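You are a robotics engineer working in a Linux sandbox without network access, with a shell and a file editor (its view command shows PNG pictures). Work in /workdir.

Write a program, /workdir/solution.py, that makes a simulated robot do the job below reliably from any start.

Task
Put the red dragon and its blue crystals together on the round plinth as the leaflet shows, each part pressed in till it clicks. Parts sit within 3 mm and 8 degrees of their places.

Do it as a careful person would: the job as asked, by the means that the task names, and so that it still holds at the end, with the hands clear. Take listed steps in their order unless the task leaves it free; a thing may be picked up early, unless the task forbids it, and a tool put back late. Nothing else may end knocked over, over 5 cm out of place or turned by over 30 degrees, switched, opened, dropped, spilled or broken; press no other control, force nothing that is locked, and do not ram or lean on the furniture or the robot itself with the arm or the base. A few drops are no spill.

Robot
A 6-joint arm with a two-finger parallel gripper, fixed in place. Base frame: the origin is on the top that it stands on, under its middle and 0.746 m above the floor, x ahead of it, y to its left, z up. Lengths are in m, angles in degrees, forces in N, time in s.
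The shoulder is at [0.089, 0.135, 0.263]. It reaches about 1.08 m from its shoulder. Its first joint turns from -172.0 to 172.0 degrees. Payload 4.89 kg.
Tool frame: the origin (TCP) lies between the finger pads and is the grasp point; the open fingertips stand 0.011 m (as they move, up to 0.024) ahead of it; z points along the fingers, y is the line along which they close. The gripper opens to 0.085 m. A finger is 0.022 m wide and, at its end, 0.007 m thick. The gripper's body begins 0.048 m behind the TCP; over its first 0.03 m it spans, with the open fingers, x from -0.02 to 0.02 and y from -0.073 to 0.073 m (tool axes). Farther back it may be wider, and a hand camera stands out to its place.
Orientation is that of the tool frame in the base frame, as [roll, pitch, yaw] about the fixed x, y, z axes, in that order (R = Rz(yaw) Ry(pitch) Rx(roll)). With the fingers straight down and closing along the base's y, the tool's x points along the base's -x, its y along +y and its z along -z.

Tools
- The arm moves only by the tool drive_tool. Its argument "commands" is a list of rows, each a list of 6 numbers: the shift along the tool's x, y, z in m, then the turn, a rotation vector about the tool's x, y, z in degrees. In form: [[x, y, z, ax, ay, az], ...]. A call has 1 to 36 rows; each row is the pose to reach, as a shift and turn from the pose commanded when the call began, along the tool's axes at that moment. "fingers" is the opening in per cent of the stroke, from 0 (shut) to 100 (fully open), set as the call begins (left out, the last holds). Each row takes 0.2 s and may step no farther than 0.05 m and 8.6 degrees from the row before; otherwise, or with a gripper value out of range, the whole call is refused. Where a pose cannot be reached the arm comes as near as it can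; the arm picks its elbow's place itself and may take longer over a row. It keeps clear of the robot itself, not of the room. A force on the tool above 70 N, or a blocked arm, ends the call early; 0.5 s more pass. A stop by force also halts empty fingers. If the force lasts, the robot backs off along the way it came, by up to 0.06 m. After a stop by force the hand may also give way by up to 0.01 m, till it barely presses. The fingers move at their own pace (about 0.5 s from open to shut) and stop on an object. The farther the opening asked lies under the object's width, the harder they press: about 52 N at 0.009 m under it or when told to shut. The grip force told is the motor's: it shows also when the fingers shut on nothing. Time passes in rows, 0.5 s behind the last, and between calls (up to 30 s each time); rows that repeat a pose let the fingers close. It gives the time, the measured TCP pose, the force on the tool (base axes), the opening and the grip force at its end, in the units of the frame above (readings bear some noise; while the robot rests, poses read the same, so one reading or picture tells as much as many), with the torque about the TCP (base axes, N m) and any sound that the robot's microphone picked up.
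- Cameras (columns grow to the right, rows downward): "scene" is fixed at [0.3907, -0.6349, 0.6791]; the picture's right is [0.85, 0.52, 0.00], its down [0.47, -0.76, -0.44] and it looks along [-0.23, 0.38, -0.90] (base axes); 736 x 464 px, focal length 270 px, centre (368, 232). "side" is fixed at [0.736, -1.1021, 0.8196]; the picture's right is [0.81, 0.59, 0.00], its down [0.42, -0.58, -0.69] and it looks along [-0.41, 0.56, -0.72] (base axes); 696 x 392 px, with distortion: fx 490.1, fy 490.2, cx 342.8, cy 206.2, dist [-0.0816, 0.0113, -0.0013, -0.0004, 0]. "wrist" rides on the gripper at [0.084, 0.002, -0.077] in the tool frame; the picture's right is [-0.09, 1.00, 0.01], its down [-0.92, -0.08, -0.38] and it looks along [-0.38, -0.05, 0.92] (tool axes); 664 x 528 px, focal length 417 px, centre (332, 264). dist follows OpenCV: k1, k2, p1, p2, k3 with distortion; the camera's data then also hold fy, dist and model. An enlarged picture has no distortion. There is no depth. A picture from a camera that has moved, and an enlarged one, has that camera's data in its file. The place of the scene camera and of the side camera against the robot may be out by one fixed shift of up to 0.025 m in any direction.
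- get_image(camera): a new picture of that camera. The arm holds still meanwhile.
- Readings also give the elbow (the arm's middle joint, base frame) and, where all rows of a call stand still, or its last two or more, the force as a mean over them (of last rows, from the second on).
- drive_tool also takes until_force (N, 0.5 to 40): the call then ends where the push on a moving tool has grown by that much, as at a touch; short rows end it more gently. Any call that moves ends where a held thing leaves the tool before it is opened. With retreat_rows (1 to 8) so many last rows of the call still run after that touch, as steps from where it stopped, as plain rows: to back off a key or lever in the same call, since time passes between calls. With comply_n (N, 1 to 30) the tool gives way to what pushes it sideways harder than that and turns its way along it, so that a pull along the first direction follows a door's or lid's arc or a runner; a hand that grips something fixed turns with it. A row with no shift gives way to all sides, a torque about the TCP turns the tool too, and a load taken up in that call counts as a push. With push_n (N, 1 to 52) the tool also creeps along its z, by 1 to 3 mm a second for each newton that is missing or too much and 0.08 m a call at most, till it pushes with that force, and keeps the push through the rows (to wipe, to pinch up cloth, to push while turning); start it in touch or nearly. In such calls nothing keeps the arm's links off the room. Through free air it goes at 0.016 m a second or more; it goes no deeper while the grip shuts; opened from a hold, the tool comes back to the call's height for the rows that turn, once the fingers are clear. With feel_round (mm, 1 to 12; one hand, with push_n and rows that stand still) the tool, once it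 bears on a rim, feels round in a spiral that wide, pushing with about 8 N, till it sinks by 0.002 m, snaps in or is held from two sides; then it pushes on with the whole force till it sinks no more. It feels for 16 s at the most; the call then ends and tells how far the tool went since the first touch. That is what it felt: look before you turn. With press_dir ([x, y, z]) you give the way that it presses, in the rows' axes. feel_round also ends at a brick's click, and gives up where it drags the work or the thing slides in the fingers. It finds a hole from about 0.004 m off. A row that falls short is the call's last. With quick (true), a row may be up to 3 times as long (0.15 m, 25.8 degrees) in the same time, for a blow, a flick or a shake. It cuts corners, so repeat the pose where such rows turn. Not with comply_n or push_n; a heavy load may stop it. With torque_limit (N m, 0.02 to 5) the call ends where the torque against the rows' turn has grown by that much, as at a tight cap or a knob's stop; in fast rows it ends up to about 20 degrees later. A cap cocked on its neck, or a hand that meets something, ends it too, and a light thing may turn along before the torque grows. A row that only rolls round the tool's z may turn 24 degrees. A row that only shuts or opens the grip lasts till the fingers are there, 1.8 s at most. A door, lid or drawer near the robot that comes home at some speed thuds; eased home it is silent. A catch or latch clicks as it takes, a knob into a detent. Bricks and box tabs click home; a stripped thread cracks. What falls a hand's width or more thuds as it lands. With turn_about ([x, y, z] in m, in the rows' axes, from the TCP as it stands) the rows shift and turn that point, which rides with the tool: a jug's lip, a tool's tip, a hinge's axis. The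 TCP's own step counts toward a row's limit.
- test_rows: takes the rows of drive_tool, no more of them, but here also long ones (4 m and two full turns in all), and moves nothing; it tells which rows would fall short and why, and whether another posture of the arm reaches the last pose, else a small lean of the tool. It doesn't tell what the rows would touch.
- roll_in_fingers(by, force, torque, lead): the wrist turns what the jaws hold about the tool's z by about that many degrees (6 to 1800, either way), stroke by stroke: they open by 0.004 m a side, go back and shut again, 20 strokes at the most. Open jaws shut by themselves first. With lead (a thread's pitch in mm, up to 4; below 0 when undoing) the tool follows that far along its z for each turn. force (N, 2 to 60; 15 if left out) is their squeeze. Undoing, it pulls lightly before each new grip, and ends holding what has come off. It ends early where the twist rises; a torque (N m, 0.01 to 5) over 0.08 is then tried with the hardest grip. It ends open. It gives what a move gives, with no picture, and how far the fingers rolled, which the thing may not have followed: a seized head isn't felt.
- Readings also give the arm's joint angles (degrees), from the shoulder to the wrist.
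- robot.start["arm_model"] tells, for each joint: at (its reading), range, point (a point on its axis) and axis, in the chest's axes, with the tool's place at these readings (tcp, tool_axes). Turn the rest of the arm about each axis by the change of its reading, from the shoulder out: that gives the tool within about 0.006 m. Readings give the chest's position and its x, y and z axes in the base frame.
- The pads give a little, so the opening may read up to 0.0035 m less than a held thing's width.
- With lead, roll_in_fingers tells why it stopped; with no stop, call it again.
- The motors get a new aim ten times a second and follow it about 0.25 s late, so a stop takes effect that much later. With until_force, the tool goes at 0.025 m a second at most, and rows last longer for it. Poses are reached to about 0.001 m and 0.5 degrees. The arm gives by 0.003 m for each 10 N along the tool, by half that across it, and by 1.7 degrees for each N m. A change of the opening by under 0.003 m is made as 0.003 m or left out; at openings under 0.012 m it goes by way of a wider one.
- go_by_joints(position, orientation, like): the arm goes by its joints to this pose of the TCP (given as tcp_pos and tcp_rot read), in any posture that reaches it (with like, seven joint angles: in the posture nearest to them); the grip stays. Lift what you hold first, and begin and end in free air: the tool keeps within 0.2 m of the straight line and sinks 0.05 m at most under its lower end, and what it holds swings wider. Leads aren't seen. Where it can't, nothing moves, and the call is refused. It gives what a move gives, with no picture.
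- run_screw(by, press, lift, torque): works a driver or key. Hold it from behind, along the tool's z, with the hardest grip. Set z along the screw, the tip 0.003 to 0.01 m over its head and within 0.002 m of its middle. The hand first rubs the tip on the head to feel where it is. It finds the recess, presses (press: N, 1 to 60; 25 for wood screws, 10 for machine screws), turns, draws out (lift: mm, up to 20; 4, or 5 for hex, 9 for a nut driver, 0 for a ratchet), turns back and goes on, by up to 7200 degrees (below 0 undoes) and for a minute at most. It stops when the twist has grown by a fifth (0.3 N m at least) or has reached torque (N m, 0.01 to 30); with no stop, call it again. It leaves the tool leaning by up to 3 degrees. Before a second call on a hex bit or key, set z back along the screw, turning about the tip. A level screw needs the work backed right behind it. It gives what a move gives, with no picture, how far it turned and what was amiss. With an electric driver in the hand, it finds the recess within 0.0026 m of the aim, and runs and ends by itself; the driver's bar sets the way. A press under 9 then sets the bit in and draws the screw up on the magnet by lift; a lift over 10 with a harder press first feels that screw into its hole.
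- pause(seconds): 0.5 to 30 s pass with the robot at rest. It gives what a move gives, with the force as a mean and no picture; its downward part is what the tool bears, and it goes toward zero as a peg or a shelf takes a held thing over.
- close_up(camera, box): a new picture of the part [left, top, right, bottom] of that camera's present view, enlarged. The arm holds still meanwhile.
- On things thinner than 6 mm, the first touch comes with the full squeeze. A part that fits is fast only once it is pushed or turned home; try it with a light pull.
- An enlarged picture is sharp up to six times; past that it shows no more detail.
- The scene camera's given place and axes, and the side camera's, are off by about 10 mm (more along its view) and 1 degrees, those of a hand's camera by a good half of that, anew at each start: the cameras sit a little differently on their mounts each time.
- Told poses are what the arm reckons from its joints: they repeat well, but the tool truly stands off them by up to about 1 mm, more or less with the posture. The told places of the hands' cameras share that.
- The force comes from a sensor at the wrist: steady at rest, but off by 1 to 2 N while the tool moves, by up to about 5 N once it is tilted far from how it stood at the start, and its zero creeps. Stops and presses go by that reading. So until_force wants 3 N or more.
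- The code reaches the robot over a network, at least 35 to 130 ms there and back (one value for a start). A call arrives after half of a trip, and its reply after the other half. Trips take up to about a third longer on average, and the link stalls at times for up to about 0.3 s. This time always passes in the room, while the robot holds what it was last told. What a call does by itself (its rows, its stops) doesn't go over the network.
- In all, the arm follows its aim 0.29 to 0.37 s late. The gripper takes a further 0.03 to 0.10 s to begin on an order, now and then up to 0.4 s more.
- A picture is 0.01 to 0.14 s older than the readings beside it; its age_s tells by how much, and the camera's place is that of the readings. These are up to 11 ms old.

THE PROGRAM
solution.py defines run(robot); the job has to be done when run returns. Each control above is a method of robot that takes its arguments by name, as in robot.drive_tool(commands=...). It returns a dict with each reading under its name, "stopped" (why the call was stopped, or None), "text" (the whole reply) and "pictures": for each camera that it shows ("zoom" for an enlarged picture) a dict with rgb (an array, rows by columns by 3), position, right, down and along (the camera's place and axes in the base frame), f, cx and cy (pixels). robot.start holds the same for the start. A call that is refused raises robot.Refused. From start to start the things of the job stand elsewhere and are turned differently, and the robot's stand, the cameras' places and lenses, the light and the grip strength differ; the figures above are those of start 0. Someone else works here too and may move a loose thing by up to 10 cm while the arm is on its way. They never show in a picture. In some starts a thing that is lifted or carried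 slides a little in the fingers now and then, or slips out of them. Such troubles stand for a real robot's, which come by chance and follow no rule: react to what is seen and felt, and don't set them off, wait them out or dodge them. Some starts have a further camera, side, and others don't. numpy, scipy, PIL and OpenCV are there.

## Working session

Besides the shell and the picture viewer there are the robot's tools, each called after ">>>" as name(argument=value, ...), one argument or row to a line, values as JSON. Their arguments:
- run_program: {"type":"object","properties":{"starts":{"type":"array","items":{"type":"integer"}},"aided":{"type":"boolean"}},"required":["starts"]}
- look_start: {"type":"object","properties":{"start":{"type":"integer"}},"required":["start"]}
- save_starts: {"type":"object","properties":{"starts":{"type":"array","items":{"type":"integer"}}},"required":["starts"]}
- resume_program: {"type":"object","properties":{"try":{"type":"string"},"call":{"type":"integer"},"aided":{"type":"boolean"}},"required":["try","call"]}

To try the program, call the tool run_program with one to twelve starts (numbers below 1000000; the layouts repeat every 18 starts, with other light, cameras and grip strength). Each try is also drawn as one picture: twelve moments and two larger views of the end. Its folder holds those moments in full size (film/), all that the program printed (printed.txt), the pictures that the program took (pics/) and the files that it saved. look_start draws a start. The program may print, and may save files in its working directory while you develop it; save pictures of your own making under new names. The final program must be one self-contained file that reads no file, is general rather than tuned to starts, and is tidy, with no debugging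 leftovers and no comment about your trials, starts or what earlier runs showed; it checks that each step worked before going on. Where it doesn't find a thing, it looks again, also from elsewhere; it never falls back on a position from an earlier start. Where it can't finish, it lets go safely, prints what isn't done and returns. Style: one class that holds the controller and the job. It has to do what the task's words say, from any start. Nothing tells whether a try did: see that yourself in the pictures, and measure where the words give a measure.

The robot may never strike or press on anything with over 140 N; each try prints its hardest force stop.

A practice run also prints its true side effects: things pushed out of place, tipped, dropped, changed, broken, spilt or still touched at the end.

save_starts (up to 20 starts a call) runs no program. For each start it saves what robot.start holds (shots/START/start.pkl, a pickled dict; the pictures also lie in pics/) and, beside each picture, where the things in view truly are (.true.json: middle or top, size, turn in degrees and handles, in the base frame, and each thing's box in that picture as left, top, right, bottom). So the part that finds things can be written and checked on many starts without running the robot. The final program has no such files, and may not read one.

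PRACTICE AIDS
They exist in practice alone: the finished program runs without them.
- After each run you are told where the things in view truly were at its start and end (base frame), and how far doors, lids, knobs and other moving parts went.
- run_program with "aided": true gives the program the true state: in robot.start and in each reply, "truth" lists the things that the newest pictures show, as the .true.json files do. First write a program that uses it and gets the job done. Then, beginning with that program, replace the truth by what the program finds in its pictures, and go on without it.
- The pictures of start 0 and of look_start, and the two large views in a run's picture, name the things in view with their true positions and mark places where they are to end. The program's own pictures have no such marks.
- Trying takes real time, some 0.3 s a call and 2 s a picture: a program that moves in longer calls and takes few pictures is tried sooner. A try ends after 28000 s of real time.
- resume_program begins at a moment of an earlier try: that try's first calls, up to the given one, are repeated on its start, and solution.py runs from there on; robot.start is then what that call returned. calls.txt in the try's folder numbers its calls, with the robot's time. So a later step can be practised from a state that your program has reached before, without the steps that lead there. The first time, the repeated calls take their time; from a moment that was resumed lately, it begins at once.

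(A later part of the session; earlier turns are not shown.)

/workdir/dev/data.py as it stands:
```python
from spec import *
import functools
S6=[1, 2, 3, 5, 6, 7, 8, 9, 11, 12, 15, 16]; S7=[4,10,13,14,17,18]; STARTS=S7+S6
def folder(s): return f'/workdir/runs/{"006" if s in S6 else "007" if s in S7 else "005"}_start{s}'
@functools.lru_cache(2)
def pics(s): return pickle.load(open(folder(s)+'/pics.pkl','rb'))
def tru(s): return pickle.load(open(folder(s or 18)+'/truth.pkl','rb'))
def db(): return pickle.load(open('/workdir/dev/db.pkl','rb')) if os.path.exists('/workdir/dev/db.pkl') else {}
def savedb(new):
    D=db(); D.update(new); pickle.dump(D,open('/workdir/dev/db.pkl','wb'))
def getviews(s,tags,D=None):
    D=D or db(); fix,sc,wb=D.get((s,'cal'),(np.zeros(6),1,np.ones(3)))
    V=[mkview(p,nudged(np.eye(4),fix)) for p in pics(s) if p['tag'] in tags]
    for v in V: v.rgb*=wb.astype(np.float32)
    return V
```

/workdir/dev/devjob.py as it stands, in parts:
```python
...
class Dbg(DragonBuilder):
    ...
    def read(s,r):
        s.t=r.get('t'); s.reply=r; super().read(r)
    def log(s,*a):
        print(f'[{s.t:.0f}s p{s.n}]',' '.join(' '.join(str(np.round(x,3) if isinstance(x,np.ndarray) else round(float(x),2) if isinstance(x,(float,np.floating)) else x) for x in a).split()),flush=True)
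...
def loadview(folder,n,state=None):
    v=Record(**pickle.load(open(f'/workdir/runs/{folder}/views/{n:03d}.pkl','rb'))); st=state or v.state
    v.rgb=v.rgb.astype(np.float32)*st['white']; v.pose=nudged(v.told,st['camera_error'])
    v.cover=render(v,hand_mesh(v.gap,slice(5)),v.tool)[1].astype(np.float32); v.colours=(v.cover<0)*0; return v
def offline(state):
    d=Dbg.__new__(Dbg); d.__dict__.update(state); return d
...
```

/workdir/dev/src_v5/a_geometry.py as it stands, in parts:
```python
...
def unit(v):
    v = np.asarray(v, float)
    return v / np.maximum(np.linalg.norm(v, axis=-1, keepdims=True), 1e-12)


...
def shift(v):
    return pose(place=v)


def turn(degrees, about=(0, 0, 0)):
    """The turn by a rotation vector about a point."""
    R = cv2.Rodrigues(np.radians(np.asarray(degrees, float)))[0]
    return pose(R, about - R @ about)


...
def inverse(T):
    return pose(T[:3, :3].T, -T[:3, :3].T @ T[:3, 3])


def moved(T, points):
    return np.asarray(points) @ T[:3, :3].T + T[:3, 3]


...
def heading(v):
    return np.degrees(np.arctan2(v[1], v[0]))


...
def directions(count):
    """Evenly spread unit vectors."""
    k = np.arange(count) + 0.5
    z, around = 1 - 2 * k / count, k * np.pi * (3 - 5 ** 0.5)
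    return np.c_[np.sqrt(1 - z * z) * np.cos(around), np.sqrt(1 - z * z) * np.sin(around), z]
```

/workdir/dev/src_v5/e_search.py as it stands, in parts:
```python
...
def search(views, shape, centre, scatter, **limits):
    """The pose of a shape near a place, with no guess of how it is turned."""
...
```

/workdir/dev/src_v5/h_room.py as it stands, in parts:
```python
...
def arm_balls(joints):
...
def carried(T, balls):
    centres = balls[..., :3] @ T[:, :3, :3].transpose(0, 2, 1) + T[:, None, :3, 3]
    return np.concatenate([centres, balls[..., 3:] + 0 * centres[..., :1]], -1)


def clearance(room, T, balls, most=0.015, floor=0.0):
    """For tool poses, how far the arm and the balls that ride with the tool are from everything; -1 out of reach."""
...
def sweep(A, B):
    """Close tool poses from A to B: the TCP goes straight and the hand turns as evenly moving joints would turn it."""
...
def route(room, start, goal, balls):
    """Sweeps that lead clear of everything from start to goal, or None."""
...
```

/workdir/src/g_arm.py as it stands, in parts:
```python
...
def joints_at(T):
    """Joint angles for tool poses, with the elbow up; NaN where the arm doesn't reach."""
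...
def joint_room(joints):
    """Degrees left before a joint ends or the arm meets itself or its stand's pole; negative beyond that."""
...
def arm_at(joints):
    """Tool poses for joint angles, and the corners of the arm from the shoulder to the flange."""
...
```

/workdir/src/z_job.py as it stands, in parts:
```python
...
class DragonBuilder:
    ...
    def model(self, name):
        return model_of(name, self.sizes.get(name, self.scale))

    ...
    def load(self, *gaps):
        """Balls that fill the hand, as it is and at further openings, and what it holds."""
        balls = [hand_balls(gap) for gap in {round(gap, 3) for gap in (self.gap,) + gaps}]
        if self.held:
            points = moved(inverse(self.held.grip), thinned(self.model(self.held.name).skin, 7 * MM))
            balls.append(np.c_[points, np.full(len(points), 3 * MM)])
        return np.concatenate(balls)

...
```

```bash
cd /workdir && cat src/g_arm.py src/h_room.py; cat dev/t16.py
```

```text
# ---------------------------------------------------------------- the arm and the hand

SHOULDER = np.array([0.06, 0.0, 0.263])
UPPER_ARM, FOREARM, WRIST_ASIDE, WRIST_LINK, HAND = 0.425, 0.392, 0.134, 0.1, 0.2419


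def joints_at(T):
    """Joint angles for tool poses, with the elbow up; NaN where the arm doesn't reach."""
    wrist = T[..., :3, 3] - HAND * T[..., :3, 2] - SHOULDER
    with np.errstate(invalid="ignore"):
        pan = np.arctan2(wrist[..., 1], wrist[..., 0]) - np.arcsin(WRIST_ASIDE / length(wrist[..., :2]))
        out = np.stack([np.cos(pan), np.sin(pan), 0 * pan], -1)
        aside = np.cross(UP, out)
        link = unit(np.cross(T[..., :3, 2], aside))
        wrist = wrist - WRIST_LINK * link
        far, high = (wrist * out).sum(-1), wrist[..., 2]
        elbow = np.arccos((far ** 2 + high ** 2 - UPPER_ARM ** 2 - FOREARM ** 2) / (2 * UPPER_ARM * FOREARM))
    lift = np.arctan2(far, high) - np.arctan2(FOREARM * np.sin(elbow), UPPER_ARM + FOREARM * np.cos(elbow))
    return np.degrees(np.stack([
        pan, lift, elbow, lift + elbow + np.arctan2(link[..., 2], (link * out).sum(-1)),
        np.radians(angle(T[..., :3, 2], aside)),
        np.arctan2((link * T[..., :3, 1]).sum(-1), -(link * T[..., :3, 0]).sum(-1))], -1))


def joint_room(joints):
    """Degrees left before a joint ends or the arm meets itself or its stand's pole; negative beyond that."""
    pan, lift, elbow, pitch, swing, roll = np.moveaxis(joints, -1, 0)
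    pole = (complex(*POLE) * MM - complex(*SHOULDER[:2])) * np.exp(-1j * np.radians(pan))
    bend = UPPER_ARM * np.sin(np.radians(lift))
    wrist = bend + FOREARM * np.sin(np.radians(lift + elbow))
    to_pole = np.min([abs(pole - bend) - 0.1, abs(pole - bend - 0.035) - 0.105, abs(pole - wrist + 0.04j) - 0.097,
                      abs(pole - np.clip(pole.real, bend, wrist)) - 0.087,
                      abs(pole - np.minimum(bend, 0) - WRIST_ASIDE * 1j) - 0.107], 0)
    return np.nan_to_num(np.min([
        np.degrees(to_pole / abs(pole)), pan + 135, 118 - pan, lift + 12, 100 - lift, elbow - 14, 157 - elbow,
        pitch + 20, 260 - pitch, swing - 24, 141 - swing, np.maximum(108 - swing, 103 - abs(pitch - 120)),
        171 - abs(roll)], 0), nan=-90)


def arm_at(joints):
    """Tool poses for joint angles, and the corners of the arm from the shoulder to the flange."""
    pan, lift, elbow, pitch, swing, roll = np.radians(np.moveaxis(joints, -1, 0))[..., None]
    out = np.concatenate([np.cos(pan), np.sin(pan), 0 * pan], -1)
    aside = np.cross(UP, out)
    link = out * np.cos(pitch - lift - elbow) + UP * np.sin(pitch - lift - elbow)
    z = aside * np.cos(swing) + np.cross(aside, link) * np.sin(swing)
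    y = link * np.sin(roll) - np.cross(z, link) * np.cos(roll)
    bend = SHOULDER + UPPER_ARM * (out * np.sin(lift) + UP * np.cos(lift))
    wrist = bend + FOREARM * (out * np.sin(lift + elbow) + UP * np.cos(lift + elbow))
    middle = wrist + WRIST_ASIDE * aside + WRIST_LINK * link
    T = np.zeros(pan.shape[:-1] + (4, 4)) + np.eye(4)
    T[..., :3, :] = np.stack([np.cross(y, z), y, z, middle + HAND * z], -1)
    return T, np.stack([SHOULDER + WRIST_ASIDE * aside, bend + WRIST_ASIDE * aside, bend, wrist,
                        wrist + WRIST_ASIDE * aside, middle, middle + 0.07 * z], -2)


def fingertip(gap):
    """How far the fingertips stand ahead of the TCP at an opening."""
    return np.sqrt(0.0575 ** 2 - (gap / 2 - 0.0057) ** 2) - 0.033


def hand_solids(gap):
    """Pads, finger links, palm, camera and the box opposite it, with x as the line along which the fingers close."""
    x, z = gap / 2 / MM, fingertip(gap) / MM
    far = np.hypot(x - 5.1, z + 32.5)
    swing = np.arctan2(z + 32.5, x - 5.1) - np.arccos((far ** 2 + 31.8 ** 2 - 48 ** 2) / (2 * far * 31.8))
    knee = [30.6 + 31.8 * np.cos(swing), 0, -88 + 31.8 * np.sin(swing)]
    return [("block", BLACK, BOTH, [[x + 3.75, 0, z - 37.5, 3.75, 11], [x + 3.75, 0, z, 3.75, 11]]),
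            ("block", BLACK, BOTH, [[x + 22, 0, z - 56, 8, 7.5], [x + 13, 0, z - 45, 12, 7.5],
                                    [x + 9, 0, z - 32, 5, 7.5], [x + 8, 0, z - 6, 3.5, 7.5]]),
            ("bar", BLACK, BOTH, [[13.2, 0, -77.5, 6, 19.5], [x * 1.08 + 7, 0, z - 40.5, 5.5, 19.5]]),
            ("bar", BLACK, BOTH, [knee + [8, 13.5], [x + 24.5, 0, z - 47, 6, 13.5]]),
            ("bar", BLACK, BOTH, [[30.6, 0, -83.5, 7, 7], knee + [7, 13]]),
            ("block", BLACK, ONE, [[0, 0, -100, 42, 30], [0, 0, -78, 40, 20], [0, 0, -63, 20, 16]]),
            ("disc", BLACK, ONE, [[0, 0, -190, 44], [0, 0, -140, 40], [0, 0, -90, 38]]),
            ("bar", BLACK, ONE, [[0, -101, -126, 16, 16], [0, -83, -80, 16, 16]]),
            ("bar", BLACK, ONE, [[0, -35, -138, 10, 7], [0, -88, -108, 10, 7]]),
            ("block", BLACK, ONE, [[0, 46, -135, 22, 15], [0, 46, -88, 22, 15]])]


def hand_mesh(gap, pieces=slice(None)):
    mesh = mesh_of(hand_solids(gap)[pieces])
    mesh.points = moved(turn(90 * UP), mesh.points)
    return mesh
# ---------------------------------------------------------------- keeping clear of things

def thinned(points, step):
    return points[np.unique(np.floor(points / step) @ [1, 1e4, 1e8], return_index=True)[1]]


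def surface(mesh, step):
    """Points all over a mesh, about a step apart."""
    corners = mesh.points[mesh.faces]
    areas = length(np.cross(corners[:, 1] - corners[:, 0], corners[:, 2] - corners[:, 0])) / 2
    face = spread(np.ceil(2 * areas / step ** 2))[0]
    shares = np.random.default_rng(2).dirichlet((0.7, 0.7, 0.7), len(face))
    return thinned(np.r_[mesh.points, np.einsum("nk,nkd->nd", shares, corners[face])], step)


def filled(solids):
    """Solids with their sheets as the fingers meet them: somewhat thicker, and without scallops."""
    for kind, colour, sides, rows in solids:
        if kind == "sheet":
            rows = np.array(rows)[ConvexHull(np.array(rows)[:, ::2]).vertices]
            yield kind, colour, sides, rows + [0, 1.8, 0]
        yield kind, colour, sides, rows


@cache
def model_of(name, scale):
    return Record(mesh=mesh_of(SOLIDS[name], scale),
                  skin=surface(mesh_of(filled(SOLIDS[name]), scale), {"stand": 12, "leaflet": 5}.get(name, 2) * MM))


@cache
def hand_balls(gap):
    """Balls (x, y, z, radius) that fill the hand at an opening."""
    x, z = gap / 2 / MM, fingertip(gap) / MM
    rim = [(y, z - 1) for y in range(-10, 11, 5)] + [(y, z - back) for y in (-10, 10) for back in (6, 12, 20, 30)]
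    balls = [[side * (x + out), y, ahead, 1] for side in BOTH for out in (1, 6.5) for y, ahead in rim]
    counts = (5, 4), (6, 2), (5, 4), (4, 2), (3, 2), (2, 3), (4, 1), (3, 1), (5, 1), (3, 2)
    for piece, ((kind, _, sides, rows), (along, across)) in enumerate(zip(hand_solids(gap), counts)):
        stations = (np.arange(along) + 0.5) / along * (len(rows) - 1)
        for row in np.array([np.interp(stations, range(len(rows)), column) for column in np.transpose(rows)]).T:
            radius = min(row[3:])
            balls += [[side * (row[0] + k * (row[3] - radius)), row[1] + k * (row[-1] - radius), row[2],
                       radius * (1.25 if piece > 2 and kind != "disc" else 1)]
                      for side in sides for k in np.linspace(-1, 1, across)]
    return np.array(balls)[:, [1, 0, 2, 3]] * [-MM, MM, MM, MM]


def arm_balls(joints):
    corners = arm_at(joints)[1]
    aside, link = unit(corners[:, 4] - corners[:, 3]), unit(corners[:, 5] - corners[:, 4])
    centres = [corners[:, int(k)] * (1 - k % 1) + corners[:, int(k) + 1] * (k % 1)
               for k in (0.6, 0.8, 1, 1.5, 2, 2.2, 2.4, 2.6, 2.8, 3, 3.5, 4, 4.5, 5, 5.8)]
    centres = np.stack(centres + [corners[:, 3] - 0.02 * aside, corners[:, 4] - 0.02 * link], 1)
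    return np.concatenate([centres, np.full_like(centres[..., :1], 0.068)], -1)


def cloud_of(points, step):
    """Points, with a search tree for exact distances to them and a grid of rough ones."""
    cells = np.round((points - points.min(0)) / step).astype(int)
    empty = np.ones(cells.max(0) + 1, bool)
    empty[tuple(cells.T)] = False
    return Record(tree=cKDTree(points, balanced_tree=False), corner=points.min(0), step=step,
                  rough=ndimage.distance_transform_edt(empty, step).astype(np.float32))


@lru_cache(3)
def cloud_around(things):
    return cloud_of(np.concatenate([moved(np.reshape(T, (4, 4)), model_of(name, scale).skin)
                                    for name, scale, T in things]), 0.01)


def distance_to(cloud, balls, most):
    """For each set of balls, how far it is from a cloud, up to most."""
    at = (balls[..., :3] - cloud.corner) / cloud.step
    cells = (at + 0.5).astype(int).clip(0, np.array(cloud.rough.shape) - 1)
    at -= cells
    far = np.sqrt(cloud.rough[cells[..., 0], cells[..., 1], cells[..., 2]] ** 2
                  + np.einsum("...i,...i", at, at) * cloud.step ** 2) - balls[..., 3]
    slack, least = 1.4 * cloud.step, far.min(1, keepdims=True)
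    close = (far < np.minimum(most, least + slack) + slack) & (least > -slack)
    far[close] = cloud.tree.query(balls[close, :3])[0] - balls[close, 3]
    return np.minimum(far.min(1), most)


def carried(T, balls):
    centres = balls[..., :3] @ T[:, :3, :3].transpose(0, 2, 1) + T[:, None, :3, 3]
    return np.concatenate([centres, balls[..., 3:] + 0 * centres[..., :1]], -1)


def clearance(room, T, balls, most=0.015, floor=0.0):
    """For tool poses, how far the arm and the balls that ride with the tool are from everything; -1 out of reach."""
    joints, clear = joints_at(T), np.full(len(T), -1.0)
    slack = 3 * MM * joint_room(joints)
    reached = slack > 0
    balls = np.concatenate([carried(T, balls)[reached], arm_balls(joints[reached])], 1)
    above = (balls[..., 2] - balls[..., 3]).min(1) - room.table - (floor + 0 * clear)[reached]
    before = ((room.wall[:3, 3] - balls[..., :3]) @ room.wall[:3, 1] - balls[..., 3]).min(1)
    clear[reached] = np.min([slack[reached], above, before, distance_to(room.cloud, balls, most)], 0)
    return clear


def straight(A, B, step):
    """Tool poses from just after A to B."""
    distance, turned = apart(A, B)
    count = int(max(distance / step, turned / 7)) + 1
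    return [shift((B[:3, 3] - A[:3, 3]) * k) @ A @ turn(turn_of(inverse(A) @ B) * k)
            for k in np.arange(1, count + 1) / count]


def sweep(A, B):
    """Close tool poses from A to B: the TCP goes straight and the hand turns as evenly moving joints would turn it."""
    a, b = joints_at(A), joints_at(B)
    turns = Rotation.from_matrix(arm_at(np.linspace(a, b, 21))[0][:, :3, :3])
    count = int(max(apart(A, B)[0] / 0.013, np.degrees((turns[1:] * turns[:-1].inv()).magnitude().max()) * 8)) + 2
    T = arm_at(np.linspace(a, b, count))[0]
    T[:, :3, 3] = np.linspace(A[:3, 3], B[:3, 3], count)
    return T


def route(room, start, goal, balls):
    """Sweeps that lead clear of everything from start to goal, or None."""
    ends, rng = np.array([start, goal]), np.random.default_rng(3)
    if np.isnan(joints_at(ends)).any():
        return None
    at_ends = clearance(room, ends, balls)
    at_ends -= 0.3 * abs(at_ends) + 0.5 * MM

    def free(T):
        away = T[:, None, :3, 3] - ends[:, :3, 3]
        turned = length((T[:, None, :3, :3] - ends[:, :3, :3]).reshape(-1, 2, 9))
        needed = np.minimum((at_ends + 0.1 * np.maximum(length(away) - 0.04, 0) + 0.01 * turned).min(1), 0.012)
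        floor = np.clip(2 * (length(away[..., :2]).min(1) - 0.04), 0, room.floor)
        return clearance(room, T, balls, floor=floor) >= needed

    stops = [shift(UP * rise) @ T @ shift(-UP * back) for T in (start, goal) for back in (0, 0.04, 0.08)
             for rise in (0, 0.03, 0.06, 0.1, 0.15, 0.2, 0.3) if rise or back]
    direct = sweep(start, goal)
    for share, size in zip(rng.uniform(-0.4, 1.4, 90).clip(0, 1), rng.random(90)):
        T = direct[round(share * (len(direct) - 1))]
        stops.append(shift((rng.normal(size=3) * 0.1 + 0.25 * UP * rng.random()) * size) @ T
                     @ turn(rng.normal(size=3) * 20 * size * (0 < share < 1)))
    stops, inward = np.array(stops), room.wall[:3, 1]
    over_table = stops[:, :3, 3] @ inward > min(room.edge, *ends[:, :3, 3] @ inward) - 0.005
    stops = np.r_[ends, stops[over_table & free(stops) & (joint_room(joints_at(stops)) > 0)]]
    joints = joints_at(stops)
    costs = length(stops[:, None, :3, 3] - stops[:, :3, 3]) + length(joints[:, None] - joints) * MM + 0.04
    tested, nearness = {}, np.exp(-costs / 0.2)
    while len(tested) < 400:
        before = dijkstra(costs, indices=1, return_predecessors=True)[1]
        if before[0] < 0:
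            break
        a, sweeps = 0, []
        while a != 1:
            b = before[a]
            if (a, b) not in tested:
                T = tested[a, b] = sweep(stops[a], stops[b])
                if not (free(T[::5]).all() and free(T).all() and abs(np.diff(joints_at(T), axis=0)).max() < 12):
                    costs[a, b] = costs[b, a] = 0
                    # Sweeps between stops near these two are likely to be blocked as well.
                    alike = np.outer(nearness[a], nearness[b])
                    costs += 0.05 * (alike + alike.T) * (costs > 0)
                    break
            sweeps.append(tested[a, b])
            a = b
        else:
            return sweeps
    return None
from devjob import *
def why(d,n,place=None):
    G=grasps_of(n,d.scale); T=(d.poses[n] if place is None else place)@G.pose; room=d.room([n])
    j=joints_at(T); ok=(T[:,2,2]<0.1); s=f'{n}: {len(T)} down {ok.sum()}'
    low=np.array([ (lambda b:(t[2,:3]@b[:,:3].T-b[:,3]).min()+t[2,3]-room.table)(hand_balls(w+PLAY)) for t,w in zip(T,G.width)])
    ok&=low>MM; s+=f' table {ok.sum()}'; ok&=joint_room(j)>3; s+=f' joints {ok.sum()}'
    idx=np.flatnonzero(ok); res={}
    for o in d.poses:
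        if o==n: continue
        tree=cKDTree(moved(d.poses[o],d.model(o).skin))
        def dist(b): return (tree.query(b[...,:3],distance_upper_bound=.1)[0]-b[...,3]).min(-1)
        h=np.array([dist(carried(T[k:k+1],hand_balls(G.width[k]+PLAY))[0]) for k in idx]); a=dist(arm_balls(j[idx]))
        if (h<MM).any(): res['hand-'+o]=h
        if (a<MM).any(): res['arm-'+o]=a
    print(s,{k:int((v<MM).sum()) for k,v in res.items()})
    if res:
        m=np.min(list(res.values()),0); print('   best clear',np.sort(m)[::-1][:5]*1000,'thorough ok',np.isfinite(hold_costs(room,d.poses[n],G.pose,G.width,True)).sum(), 'joints',j[idx[m.argmax()]].round())
if __name__=='__main__':
  for s,n in ((2,'crystal'),(3,'crystal'),(4,'crystal'),(13,'crystal'),(4,'left wing'),(11,'tail')):
    d=from_db(s); d.mounted=list(SEATS)[:list(SEATS).index(n)]; d.set_plinth(d.poses['plinth']); print(s,end=' '); why(d,n)
```

```bash
cd /workdir/dev && cat > t30.py <<'EOF'
from devjob import *
v=loadview('041_start85',89); d=offline(v.state); d.t=0
d.tool=v.tool
room=d.room(); balls=d.load()
print(joints_at(d.tool), clearance(room,d.tool[None],balls), d.tool[:3,3], room.floor, room.edge)
for j in ([-106,49,69,85,48,7],[-74,45,83,78,102,-48]):
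    goal=arm_at(np.array(j,float))[0]
    print(goal[:3,3],clearance(room,goal[None],balls))
    t=time.time(); r=route(room,d.tool,goal,balls); print(r is not None,time.time()-t)
for rise in (0.01,0.03,0.06,0.1,0.15,0.2,0.3):
    T=(shift(rise*UP)@d.tool)[None]
    b=np.concatenate([carried(T,balls),arm_balls(joints_at(T))],1)[0]
    res={}
    for o in d.poses:
        tree=cKDTree(moved(d.poses[o],d.model(o).skin)); dd=tree.query(b[:,:3])[0]-b[:,3]
        if dd.min()<0.03: res[o]=(round(dd.min()*1000,1),int(dd.argmin())-len(balls))
    print(rise,joints_at(T).round(),joint_room(joints_at(T)),clearance(room,T,balls),res)
EOF
python3 t30.py
```

```text
[-117.901    51.2326  113.7678  198.7415   47.4719 -145.4877] [0.015] [ 0.0351 -0.6827  0.0578] 0.06 -0.34330900379618323
[ 0.1645 -0.7091  0.1526] [0.01]
False 0.9710104465484619
[ 0.2762 -0.4503  0.0935] [0.0097]
False 1.1558351516723633
0.01 [[-118.   50.  114.  198.   47. -145.]] [6.8829] [0.015] {'leaflet': (np.float64(27.2), -174), 'right rack': (np.float64(25.6), -158)}
0.03 [[-118.   47.  115.  196.   47. -145.]] [3.9303] [0.0118] {}
0.06 [[-118.   43.  116.  192.   47. -145.]] [-0.4364] [-1.] {}
0.1 [[-118.   37.  116.  187.   47. -145.]] [-5.4997] [-1.] {}
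0.15 [[-118.   31.  116.  180.   47. -145.]] [-8.4719] [-1.] {}
0.2 [[-118.   25.  115.  173.   47. -145.]] [-9.7259] [-1.] {}
0.3 [[-118.   15.  110.  158.   47. -145.]] [-5.1833] [-1.] {}
```

```bash
cd /workdir/dev && cat > t31.py <<'EOF'
from devjob import *
import inspect
src=open('/workdir/src/h_room.py').read(); src=src[src.index('def route'):]
import core
def mk(**rep):
    s=src.replace('default_rng(3)','default_rng()')
    for a,b in rep.get('r',()): 
        assert a in s,a
        s=s.replace(a,b)
    g=dict(vars(core)); exec(s,g); return g['route']
variants={'seed':mk(),'more':mk(r=[('1.4, 90','1.4, 250'),('random(90)','random(250)')]),
 'ring':mk(r=[("    direct = sweep(start, goal)\n","    stops += [shift(0.15 * way) @ T for T in ends for way in directions(30)[:12]]\n    direct = sweep(start, goal)\n")])}
for n in (89,116):
  v=loadview('041_start85',n); d=offline(v.state); d.t=0; d.tool=v.tool
  room=d.room(); balls=d.load()
  for k,f in variants.items():
    t=time.time()
    print(n,k,[sum(f(room,d.tool,arm_at(np.array(j,float))[0],balls) is not None for _ in range(5)) for j in ([-106,49,69,85,48,7],[-74,45,83,78,102,-48])],time.time()-t)
EOF
python3 t31.py
```

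```text
89 seed [2, 2] 6.928059101104736
89 more [2, 3] 8.640894889831543
89 ring [2, 1] 9.321718692779541
116 seed [5, 4] 8.32156491279602
116 more [4, 3] 10.458444356918335
116 ring [4, 4] 8.869754791259766
```

```bash
cd /workdir/dev && cat ed.py && grep -n "default_rng" ../src/*.py && git -C /workdir status 2>/dev/null | head -3; grep -n "round_holds((0, 0, 2)" ../src/i_grasp.py
```

```text
def sub(f,a,b,n=1):
    f='/workdir/'+f; s=open(f).read(); assert s.count(a)>=1,(f,a); assert n==0 or s.count(a)==n,(f,a,s.count(a)); open(f,'w').write(s.replace(a,b))
def between(f,a,b,new):
    f='/workdir/'+f; s=open(f).read(); i=s.index(a); j=s.index(b,i) if b else len(s); open(f,'w').write(s[:i]+new+s[j:])
../src/d_edges.py:30:    chosen = np.random.default_rng(0).permutation(len(inner))[:2 * most]
../src/e_search.py:80:    rng = np.random.default_rng(1)
../src/h_room.py:12:    shares = np.random.default_rng(2).dirichlet((0.7, 0.7, 0.7), len(face))
../src/h_room.py:122:    ends, rng = np.array([start, goal]), np.random.default_rng(3)
../src/j_survey.py:72:    rng = np.random.default_rng(4)
../src/z_job.py:548:                np.random.default_rng(5).normal(size=(300, 3)) * 0.25)
23:    "tail": round_holds((0, 0, 2), (0, 1, 12), 20.5, 0, True, (0, -40, -20, 20, 40))
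```

```bash
cd /workdir/dev && cat > t32.py <<'EOF'
from devjob import *
import re
for f in sorted(glob.glob('/workdir/runs/*/log.txt')):
    run=f.split('/')[-2]
    if int(run[:3])<int(sys.argv[1]): continue
    L=open(f).read().split('\n')
    for i,l in enumerate(L):
        if 'carried to' in l and 'rack' in l:
            rack=re.search(r'carried to (\w+ rack)',l)[1]
            seg=[]
            for m in L[i+1:]:
                if 'carried' in m or 'plinth check' in m or 'SETBACK' in m: break
                seg.append(m)
            P=[m for m in seg if '] press' in m]; H=[m for m in seg if 'in hole' in m]; A=[m for m in seg if '] aim' in m]
            if not P or not H: continue
            x=[float(v) for v in re.findall(r'-?\d+\.?\d*',P[-1].split('press')[1])]
            n=int(re.search(r' p(\d+)\]',H[0])[1]); st=pickle.load(open(f'/workdir/runs/{run}/views/{n:03d}.pkl','rb'))['state']
            if not st['held']: continue
            E=inverse(st['poses'][rack])@st['tool']@inverse(st['held'].grip); yaw=round(heading(E[:,0])/90)*90
            xy=moved(turn(UP*yaw),np.r_[x[1:3],0])[:2]
            a=[float(v) for v in re.findall(r'-?\d+\.?\d*',A[0].split('aim')[1])]
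            ar=st['poses'][rack][:3,:3].T@a[1:4]
            cam=(inverse(st['poses'][rack])@st['tool']@st['camera'])[:3,3]-E[:3,3]
            print(run,st['held'].name,rack,'hole %.0f'%(E[1,3]/MM/st['scale']),'yaw',yaw,'strokes',int(121-x[0])//3,'h',x[3],'xy',xy.round(1),'aim',a[0],ar.round(1),'cam',unit(cam).round(1))
EOF
python3 t32.py 36 | sort -k2,5
```

```text
037_start55 head left rack hole -179 yaw 90 strokes 11 h 2.4 xy [-1.7  1.1] aim 0.92 [ 0.  -0.8 -0.3] cam [-0.7  0.2  0.7]
037_start56 head left rack hole -180 yaw 180 strokes 11 h 0.8 xy [-0.6  2.1] aim 0.8 [ 0.2 -1.7  0. ] cam [-0.9  0.   0.4]
037_start58 head left rack hole -178 yaw -90 strokes 3 h 1.3 xy [0.1 0.1] aim 0.87 [-0.3  0.5 -0.3] cam [ 0.1 -0.8  0.6]
037_start65 head left rack hole 0 yaw 90 strokes 4 h 1.0 xy [0.2 0.2] aim 0.78 [-0.4 -0.  -0.3] cam [0.2 0.8 0.6]
037_start67 head left rack hole -90 yaw 180 strokes 0 h 0.7 xy [ 0.1 -0.4] aim 0.9 [ 0.2  0.2 -0.4] cam [-0.1 -0.6  0.8]
037_start68 head left rack hole -180 yaw 180 strokes 0 h 0.5 xy [-0.8  0. ] aim 0.85 [-1.1 -1.1 -0.2] cam [-0.9 -0.   0.4]
037_start69 head left rack hole -180 yaw 180 strokes 0 h 1.4 xy [-0.2 -0.5] aim 0.85 [ 0.3 -0.4 -0.5] cam [-0.1 -0.8  0.6]
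041_start77 head left rack hole -90 yaw -180 strokes 3 h 0.4 xy [-0.8 -0.1] aim 0.78 [ 1.1 -0.3 -0.1] cam [-0.9 -0.4  0.1]
041_start78 head left rack hole -1 yaw 90 strokes 0 h 0.7 xy [ 0.4 -0.3] aim 0.77 [-0.2 -0.5 -0.2] cam [0.3 0.8 0.5]
041_start79 head left rack hole -179 yaw -180 strokes 1 h 1.2 xy [-0.7  0.3] aim 0.84 [-0.1 -0.  -0.3] cam [-0.3 -0.6  0.7]
041_start81 head left rack hole -179 yaw -180 strokes 2 h 0.5 xy [-0.8  1.1] aim 0.79 [ 0.6 -0.9  0.1] cam [-0.9 -0.4  0.1]
041_start88 head left rack hole -179 yaw -180 strokes 4 h 2.0 xy [-1.5  0.9] aim 0.71 [ 0.6 -0.9 -0.2] cam [-0.8 -0.   0.6]
037_start57 head right rack hole -1 yaw 90 strokes 0 h 1.2 xy [-0.2 -0.2] aim 0.72 [-0.4 -0.6 -0.2] cam [0.2 0.7 0.7]
037_start64 head right rack hole -1 yaw 0 strokes 0 h 1.4 xy [0.2 0.1] aim 0.83 [-0.2 -0.7 -0.1] cam [0.3 0.6 0.7]
041_start72 head right rack hole 0 yaw 90 strokes 14 h 1.5 xy [-0.2  0.4] aim 0.75 [-0.3 -0.2 -0.7] cam [0.2 0.4 0.9]
041_start84 head right rack hole -179 yaw 90 strokes 0 h 1.5 xy [-1.   1.1] aim 0.8 [ 1.5 -1.   0. ] cam [-0.7  0.2  0.7]
041_start85 head right rack hole -0 yaw 0 strokes 0 h 1.3 xy [0.1 0.4] aim 0.79 [ 0.3 -1.  -0.2] cam [0.2 0.8 0.6]
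041_start87 head right rack hole -1 yaw 0 strokes 5 h 1.5 xy [ 1.7 -0.7] aim 0.98 [-0.1  0.3 -0.5] cam [0.7 0.  0.7]
041_start89 head right rack hole -0 yaw 0 strokes 4 h 0.8 xy [ 0.4 -0.4] aim 0.87 [-0.3 -0.  -0.1] cam [0.3 0.6 0.7]
037_start57 left wing left rack hole -2 yaw 90 strokes 2 h -0.3 xy [ 0.3 -1.6] aim 0.99 [ 0.1  0.2 -0.1] cam [-0.2  0.   1. ]
037_start68 left wing left rack hole -91 yaw 90 strokes 0 h -0.9 xy [-0.3 -0.3] aim 0.92 [-1.  -0.9 -0.1] cam [-0.3 -0.3  0.9]
037_start58 left wing right rack hole -178 yaw 90 strokes 5 h 2.4 xy [0.1 1. ] aim 0.9 [ 0.1  0.1 -0.3] cam [ 0.  -0.7  0.7]
037_start62 left wing right rack hole -2 yaw -90 strokes 3 h 2.1 xy [ 0.3 -1.5] aim 0.89 [ 0.5 -0.3 -0.2] cam [-0.4  0.7  0.6]
037_start55 neck left rack hole -1 yaw -180 strokes 8 h 2.3 xy [-1. -1.] aim 1.0 [0. 0. 0.] cam [-0.4  0.1  0.9]
037_start56 neck left rack hole -180 yaw -90 strokes 3 h 1.1 xy [-0.4 -0.4] aim 0.95 [ 0.1 -0.3 -0.3] cam [-0.3 -0.3  0.9]
037_start57 neck left rack hole -90 yaw -90 strokes 8 h 0.8 xy [-0.5 -0.8] aim 0.95 [-0.1  0.5 -0.2] cam [-0.  -0.9  0.4]
037_start58 neck left rack hole -180 yaw -90 strokes 0 h 1.6 xy [-0.8 -0. ] aim 0.95 [ 0.2 -0.5 -0.2] cam [-0.1 -0.3  1. ]
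037_start62 neck left rack hole -179 yaw -90 strokes 1 h 0.5 xy [-0.   0.4] aim 0.61 [-0.  -0.6  0.2] cam [-0.   0.9  0.4]
037_start64 neck left rack hole -0 yaw 180 strokes 1 h 0.9 xy [-0.5 -0.4] aim 0.7 [-0.5  0.1 -0.1] cam [-0.3  0.3  0.9]
037_start65 neck left rack hole -89 yaw 90 strokes 2 h 0.5 xy [ 0.5 -0.2] aim 0.74 [-0.7  0.7 -0.2] cam [0.3 0.3 0.9]
037_start69 neck left rack hole -1 yaw 0 strokes 0 h 1.0 xy [ 0.4 -0.7] aim 0.0 [0. 0. 0.] cam [-0.6 -0.1  0.8]
041_start77 neck left rack hole -90 yaw -90 strokes 2 h 0.5 xy [ 0. -1.] aim 0.82 [0.2 0.3 0.1] cam [ 0. -1.  0.]
041_start81 neck left rack hole -180 yaw 90 strokes 10 h 3.0 xy [-0.2 -1.1] aim 0.98 [-0.3  0.2 -0.5] cam [ 0.  -0.3  1. ]
041_start87 neck left rack hole -1 yaw 0 strokes 1 h 0.8 xy [ 0.4 -0.7] aim 0.0 [0. 0. 0.] cam [-0.6 -0.1  0.8]
037_start67 neck right rack hole -179 yaw -90 strokes 0 h 1.2 xy [-0.5  0.7] aim 0.97 [ 0.6 -1.1 -0.1] cam [-0.2  0.1  1. ]
037_start68 neck right rack hole -179 yaw 90 strokes 0 h 0.6 xy [-0.8  0.3] aim 0.55 [-0.6 -0.6  0.3] cam [0.  0.9 0.3]
041_start79 neck right rack hole -179 yaw 0 strokes 0 h 1.0 xy [0.1 0.2] aim 0.82 [-1.  -0.1  0.1] cam [ 0.5 -0.2  0.8]
041_start84 neck right rack hole -180 yaw -90 strokes 2 h 0.3 xy [0.3 0. ] aim 0.64 [ 0.8 -0.5  0.2] cam [-0.1  0.9  0.4]
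041_start85 neck right rack hole -178 yaw -90 strokes 0 h 1.9 xy [0.1 1. ] aim 0.93 [ 0.8 -0.4  0.1] cam [-0.2  0.3  0.9]
041_start88 neck right rack hole -0 yaw 90 strokes 0 h -0.0 xy [ 0.9 -0.3] aim 0.0 [0. 0. 0.] cam [ 0.1 -0.9  0.3]
041_start89 neck right rack hole -1 yaw -90 strokes 9 h 0.2 xy [ 0.4 -0.6] aim 0.0 [0. 0. 0.] cam [-0.1 -0.8  0.5]
037_start54 tail left rack hole -91 yaw -180 strokes 25 h 2.3 xy [-0.6 -0.9] aim 0.83 [ 0.7 -0.8 -0.2] cam [-0.6 -0.8  0.3]
037_start56 tail left rack hole -180 yaw -180 strokes 13 h 2.2 xy [0.4 0.3] aim 0.68 [-0.3 -1.2  0. ] cam [-0.8 -0.6  0.3]
041_start72 tail left rack hole -180 yaw -180 strokes 18 h 2.6 xy [-0.5 -0.9] aim 0.93 [-0.  -0.5 -0.3] cam [-0.4 -0.1  0.9]
041_start72 tail left rack hole -181 yaw 180 strokes 3 h 4.6 xy [-3.9 -1. ] aim 0.9 [-0.1 -0.6 -0.3] cam [-0.4 -0.1  0.9]
041_start72 tail left rack hole -184 yaw -180 strokes 31 h 2.5 xy [-0.9 -3.5] aim 0.86 [-0.  -0.5 -0.2] cam [-0.5 -0.7  0.4]
041_start72 tail left rack hole -93 yaw -180 strokes 0 h 1.3 xy [-2.  -3.5] aim 0.92 [-0.  -0.1 -0.3] cam [-0.4 -0.2  0.9]
041_start72 tail left rack hole -94 yaw -180 strokes 0 h -0.6 xy [-0.7 -4.1] aim 0.93 [-0.2 -0.6 -0.2] cam [-0.5 -0.2  0.8]
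041_start77 tail left rack hole -95 yaw -180 strokes 0 h -0.1 xy [-1.3 -4.3] aim 0.9 [ 0.3 -0.2 -0.2] cam [-0.5 -0.2  0.9]
041_start84 tail left rack hole -181 yaw -90 strokes 0 h 0.9 xy [ 4.  -1.5] aim 0.94 [-0.2 -0.7 -0.4] cam [ 0.3 -0.5  0.8]
041_start84 tail left rack hole -183 yaw 180 strokes 0 h -0.7 xy [-2.4 -3.9] aim 0.84 [ 0.9 -0.6 -0.1] cam [-0.5 -0.3  0.8]
041_start84 tail left rack hole -89 yaw 180 strokes 0 h -4.7 xy [-0.9 -0.1] aim 0.95 [ 1.1  0.4 -0.1] cam [-0.6 -0.4  0.7]
041_start85 tail left rack hole -90 yaw 0 strokes 13 h 0.8 xy [-0.1  0.5] aim 0.86 [ 1.4 -0.5  0. ] cam [-0.4  0.9  0.3]
041_start89 tail left rack hole -184 yaw 180 strokes 0 h -2.2 xy [-1.9 -3.7] aim 0.84 [ 0.3 -0.5 -0.2] cam [-0.5 -0.3  0.8]
041_start72 tail right rack hole -176 yaw 0 strokes 0 h 4.8 xy [1.8 3.6] aim 0.97 [-0.  -0.8  0. ] cam [0.4 0.2 0.9]
041_start72 tail right rack hole -180 yaw 0 strokes 38 h 3.1 xy [ 3.9 -1.3] aim 0.94 [-0.6 -0.8 -0.4] cam [0.5 0.7 0.4]
041_start77 tail right rack hole -176 yaw 0 strokes 0 h 1.6 xy [-0.1  4. ] aim 0.93 [-0.4 -0.9  0.1] cam [0.5 0.1 0.9]
041_start77 tail right rack hole -180 yaw 90 strokes 18 h 2.5 xy [-1.4 -0.9] aim 0.84 [ 0.1 -0.2 -0.5] cam [-0.1  0.4  0.9]
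041_start79 tail right rack hole -180 yaw -180 strokes 15 h 2.0 xy [-0.4 -1.6] aim 0.82 [-0.   1.1  0.2] cam [-0.2 -1.   0.1]
```

```bash
cd /workdir/runs && python3 - <<'EOF'
import glob,re,numpy as np,collections
D=collections.defaultdict(list)
order=['crystal','body','tail','right wing','left wing','neck','head']
for f in sorted(glob.glob('0[34]*/log.txt')):
    if int(f[:3])<36: continue
    for l in open(f):
        m=re.search(r'SEATED (.*?) (\d) (.*)',l)
        if m and int(m[2])>order.index(m[1]):
            x=[float(v) for v in re.findall(r'-?\d+\.?\d*',m[3])]
            x[5]=(x[5]+45)%90-45
            D[m[1]].append(x)
np.set_printoptions(precision=2,suppress=True)
for k,v in D.items(): print(k,len(v),np.median(v,0),np.std(v,0))
print(np.array(D['tail'])[:,5])
EOF
grep -h "TRUE dragon tail" 04*/log.txt 037*/log.txt | awk '{print}' | grep -E "0\.(09|1)[0-9]*\] " | head -0; cd /workdir/dev; cat > t33.py <<'EOF'
from devjob import *
import re
# yaw of parts located standing in racks
for f in sorted(glob.glob('/workdir/runs/*/log.txt')):
    run=f.split('/')[-2]
    if int(run[:3])<36: continue
    L=open(f).read().split('\n')
    for i,l in enumerate(L):
        if 'in hole' in l:
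            c=[m for m in L[:i] if 'carried to' in m][-1]
            name=[re.search(r'plan (.*?) [\d.inf]+ ',m)[1] for m in L[:i] if '] plan ' in m][-1]
            P=[m for m in L[:i] if '] press' in m][-1]; x=[float(v) for v in re.findall(r'-?\d+\.?\d*',P.split('press')[1])]
            print(name,c.split('carried to ')[1][:6],run,'strokes',int(121-x[0])//3,l.split('in hole')[1])
EOF
python3 t33.py | sort
```

```text
crystal 28 [ 0.    0.1  -0.05  0.1   0.   -0.05] [0.16 0.13 0.25 0.11 0.13 0.3 ]
body 28 [0.05 0.   0.   0.   0.   0.  ] [0.12 0.22 0.18 0.11 0.1  0.09]
tail 24 [ 0.1  -0.2  -0.1   0.1  -0.4   0.15] [0.1  0.12 0.22 0.12 0.21 1.37]
right wing 25 [ 0.3  0.2 -0.5 -0.5 -0.7 -0.6] [0.09 0.12 0.23 0.09 0.1  1.24]
left wing 24 [-0.3   0.2  -0.65 -0.5   0.6   0.  ] [0.15 0.14 0.28 0.08 0.08 0.63]
neck 24 [-0.05  0.1   0.    0.2   0.    0.1 ] [0.12 0.13 0.25 0.12 0.16 0.6 ]
head 23 [-0.1 -0.1  0.   0.   0.  -0.1] [0.18 0.22 0.29 1.   0.22 0.51]
[ 0.2  0.4  0.8 -0.5 -0.8 -0.8  0.1  0.1  0.   0.9  0.2 -0.1  0.4  6.1
  0.6  0.  -0.1  0.2 -0.1 -2.   0.2  1.  -0.4  1.2]
body plinth 037_start64 strokes 0  [0.2 0.8 1.1] [-0.3 0.2 0.1]
body plinth 041_start79 strokes 0  [0.3 0.4 1.2] [ 0.2 0.1 -0.3]
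body plinth 041_start88 strokes 0  [0.1 0.2 1.6] [ 0.2 -0. -0.1]
body plinth 041_start89 strokes 0  [ 0.2 -0.2 0.9] [-0. 0. -0.1]
crystal plinth 037_start56 strokes 0  [-0.5 0.2 1. ] [-0. -0.1 0.3]
crystal plinth 037_start65 strokes 0  [-0.4 0.1 0.2] [0.3 0.2 0.6]
crystal plinth 037_start69 strokes 0  [0.1 0. 0. ] [ 0.1 0.4 -0.1]
head left r 037_start55 strokes 11  [1.5 1.6 1.9] [ 0.2 -0.7 -0.7]
head left r 037_start56 strokes 11  [ 0.5 -2.4 0.9] [-0.2 0. 0. ]
head left r 037_start58 strokes 3  [-0.4 0.3 1.2] [-0.3 0.4 0.4]
head left r 037_start65 strokes 4  [-0. -0.1 0.9] [-0.1 0.3 0.2]
head left r 037_start67 strokes 0  [0. 0.5 0.7] [ 0.1 0. -0.9]
head left r 037_start68 strokes 0  [ 0.6 -0.3 0.5] [0. 0.8 1. ]
head left r 037_start69 strokes 0  [0.2 0. 1.5] [-0.6 -0.3 0.1]
head left r 041_start77 strokes 3  [0.7 0.3 0.5] [-0.1 0.3 0.1]
head left r 041_start78 strokes 0  [-0.3 -0.1 0.6] [-0. -0.1 -0.7]
head left r 041_start79 strokes 1  [ 0.8 -0.3 1.1] [0.2 0.6 0.9]
head left r 041_start81 strokes 2  [ 0.9 -0.6 0.5] [-0.1 -0.4 -0.4]
head left r 041_start88 strokes 4  [ 1. -0.6 1.7] [-0.1 0.2 0.2]
head right  037_start57 strokes 0  [-0.2 -0.2 1. ] [-0.1 -0.3 -0.1]
head right  037_start64 strokes 0  [0.4 0. 1.3] [-0. -0.2 -0.5]
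head right  041_start72 strokes 14  [-0.2 -0.3 1.6] [-0.7 1.3 0.3]
head right  041_start84 strokes 0  [0.9 1. 1.4] [-0.4 -0.1 0.3]
head right  041_start85 strokes 0  [0.8 0.5 1.5] [ 0. 0.2 -0.2]
head right  041_start87 strokes 5  [ 1.7 -0.8 1.6] [ 0.2 -0.5 0.7]
head right  041_start89 strokes 4  [ 0.6 -0.4 0.5] [-0.5 -0.3 -0. ]
left wing left r 037_start57 strokes 2  [-1.2 0. -0.3] [ 0.2 -0.1 -1.4]
left wing left r 037_start68 strokes 0  [-0.6 0.3 -0.7] [-0.3 1.1 -0.5]
left wing plinth 037_start68 strokes 4  [ 2.3 -0.3 2.7] [1. 0. 0.9]
left wing right  037_start58 strokes 5  [ 1.5 -0. 2.4] [ 0.1 -0.5 -0.7]
left wing right  037_start62 strokes 3  [1.6 0.2 1.7] [-0.1 -0.3 -1.1]
neck left r 037_start55 strokes 8  [0.6 0.7 2. ] [0.5 0.6 1.1]
neck left r 037_start56 strokes 3  [ 0.7 -0.2 1.3] [-0. -0.3 -0.3]
neck left r 037_start57 strokes 8  [0.9 0.2 0.8] [ 0.8 -0. -0.3]
neck left r 037_start58 strokes 0  [-0.8 -0.2 1.7] [ 0.9 0.8 -0.2]
neck left r 037_start62 strokes 1  [-0.7 -0. 0.7] [ 0.2 -0. 0.9]
neck left r 037_start64 strokes 1  [0.5 0.4 1.1] [ 0.2 -0.1 0.2]
neck left r 037_start65 strokes 2  [-0.3 -0.6 0.6] [-0. -0.2 0.2]
neck left r 037_start69 strokes 0  [ 0.5 -1. 1.1] [ 0.1 0.1 -0. ]
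neck left r 041_start77 strokes 2  [0.6 0.2 0.6] [0. 0. 0.1]
neck left r 041_start81 strokes 10  [-0.9 -0.2 2.6] [0.3 0.1 0.2]
neck left r 041_start87 strokes 1  [ 0.1 -0.6 0.6] [ 0.2 -0. 0.4]
neck right  037_start67 strokes 0  [-0.9 -0.3 1.4] [0. 0.1 0.2]
neck right  037_start68 strokes 0  [0.4 0.6 0.7] [-0.1 -0.1 -0.2]
neck right  041_start79 strokes 0  [0.5 0.4 0.9] [ 0.1 -0.2 -0.4]
neck right  041_start84 strokes 2  [-0.2 0.2 0.4] [-0.1 -0.1 0.8]
neck right  041_start85 strokes 0  [-0.7 0.4 1.5] [ 0. -0.1 0.1]
neck right  041_start88 strokes 0  [-0.6 -0.6 0. ] [0.6 0.4 0.2]
neck right  041_start89 strokes 9  [0.4 0.1 0.3] [ 0.1 0.4 -1.4]
right wing plinth 041_start77 strokes 0  [-0.4 -0.4 1. ] [-0.5 0.4 0.5]
tail left r 037_start54 strokes 25  [ 1.9 -0. 2.1] [-0.6 0.8 1.9]
tail left r 037_start56 strokes 13  [ 0.4 -0.7 2.9] [-0.5 -0.1 1.3]
tail left r 041_start72 strokes 0  [-0.2 0.4 10.8] [-7.4 1.9 -0.9]
tail left r 041_start72 strokes 0  [1. 0.4 7. ] [-4.8 3.9 2.3]
tail left r 041_start72 strokes 18  [ 0.9 -0.3 4.4] [-1.6 1. 1.9]
tail left r 041_start72 strokes 3  [-3.4 1.3 10.9] [-4.8 1.9 -5.4]
tail left r 041_start72 strokes 31  [1.3 0.7 6.5] [-2.8 3. 2.4]
tail left r 041_start77 strokes 0  [0.4 1. 7.9] [-6. 3.2 0.9]
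tail left r 041_start84 strokes 0  [ 0.8 0.1 10. ] [-7. 4.4 0.6]
tail left r 041_start84 strokes 0  [-0.9 1. 9.8] [-5.8 4.4 0.4]
tail left r 041_start84 strokes 0  [-4.4 -3.9 11.2] [-12.3 4.6 -2.9]
tail left r 041_start85 strokes 13  [-0.7 0.5 0.9] [0.1 0.6 1.5]
tail left r 041_start89 strokes 0  [ 0.7 -0.2 10.1] [-8.5 3.9 0.1]
tail plinth 037_start55 strokes 2  [0.6 0.9 1.8] [-0.9 0.1 -1.5]
tail plinth 037_start57 strokes 0  [0.4 0.5 1.3] [-1.6 0. -0.8]
tail plinth 037_start58 strokes 3  [0.5 0. 1.8] [-0.6 -0.6 -0.1]
tail plinth 037_start62 strokes 0  [-1. -0. 1.1] [-0.5 -0.6 0.2]
tail plinth 037_start64 strokes 0  [ 0.1 -0.2 1.6] [-0.7 -1.4 -0.5]
tail plinth 037_start65 strokes 0  [0.2 0.2 1.8] [-0.3 0.5 -0.3]
tail plinth 037_start67 strokes 0  [ 0.1 -0.1 2. ] [-1.6 1.2 0.6]
tail plinth 037_start68 strokes 0  [0.1 0.5 0. ] [ 0.7 -0.6 -0.3]
tail plinth 037_start69 strokes 0  [-0.3 -0. 1.4] [ 0.3 -0.1 1.1]
tail plinth 041_start78 strokes 0  [0.5 0.2 1.1] [-0.1 -0.4 0.5]
tail plinth 041_start81 strokes 0  [0.2 0.5 1.7] [-1.6 0.3 0.9]
tail plinth 041_start84 strokes 0  [-0.1 -0.1 2. ] [-2. 0.9 -0.4]
tail plinth 041_start85 strokes 0  [-1.2 -1.3 -2.1] [-3.8 0.5 -1.6]
tail plinth 041_start85 strokes 0  [0.1 0. 1.9] [-1.4 0.5 0.3]
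tail plinth 041_start87 strokes 0  [-0. -0.4 1.2] [0.2 0.1 0.8]
tail plinth 041_start88 strokes 0  [-0.1 -0.4 1.5] [-1.2 0.3 0. ]
tail plinth 041_start89 strokes 0  [0. 0. 3.] [-3.4 2.4 0.5]
tail right  041_start72 strokes 0  [1. 1.3 9.5] [-3.5 1.8 0.8]
tail right  041_start72 strokes 38  [-3. -1.2 11.4] [-5.6 3. -4.1]
tail right  041_start77 strokes 0  [1.2 1. 6.9] [-4.3 2.5 2. ]
tail right  041_start77 strokes 18  [ 0.3 -0. 4.6] [-1.8 1.5 2.4]
tail right  041_start79 strokes 15  [0.5 1.1 3.1] [-1.1 0.1 2.4]
```

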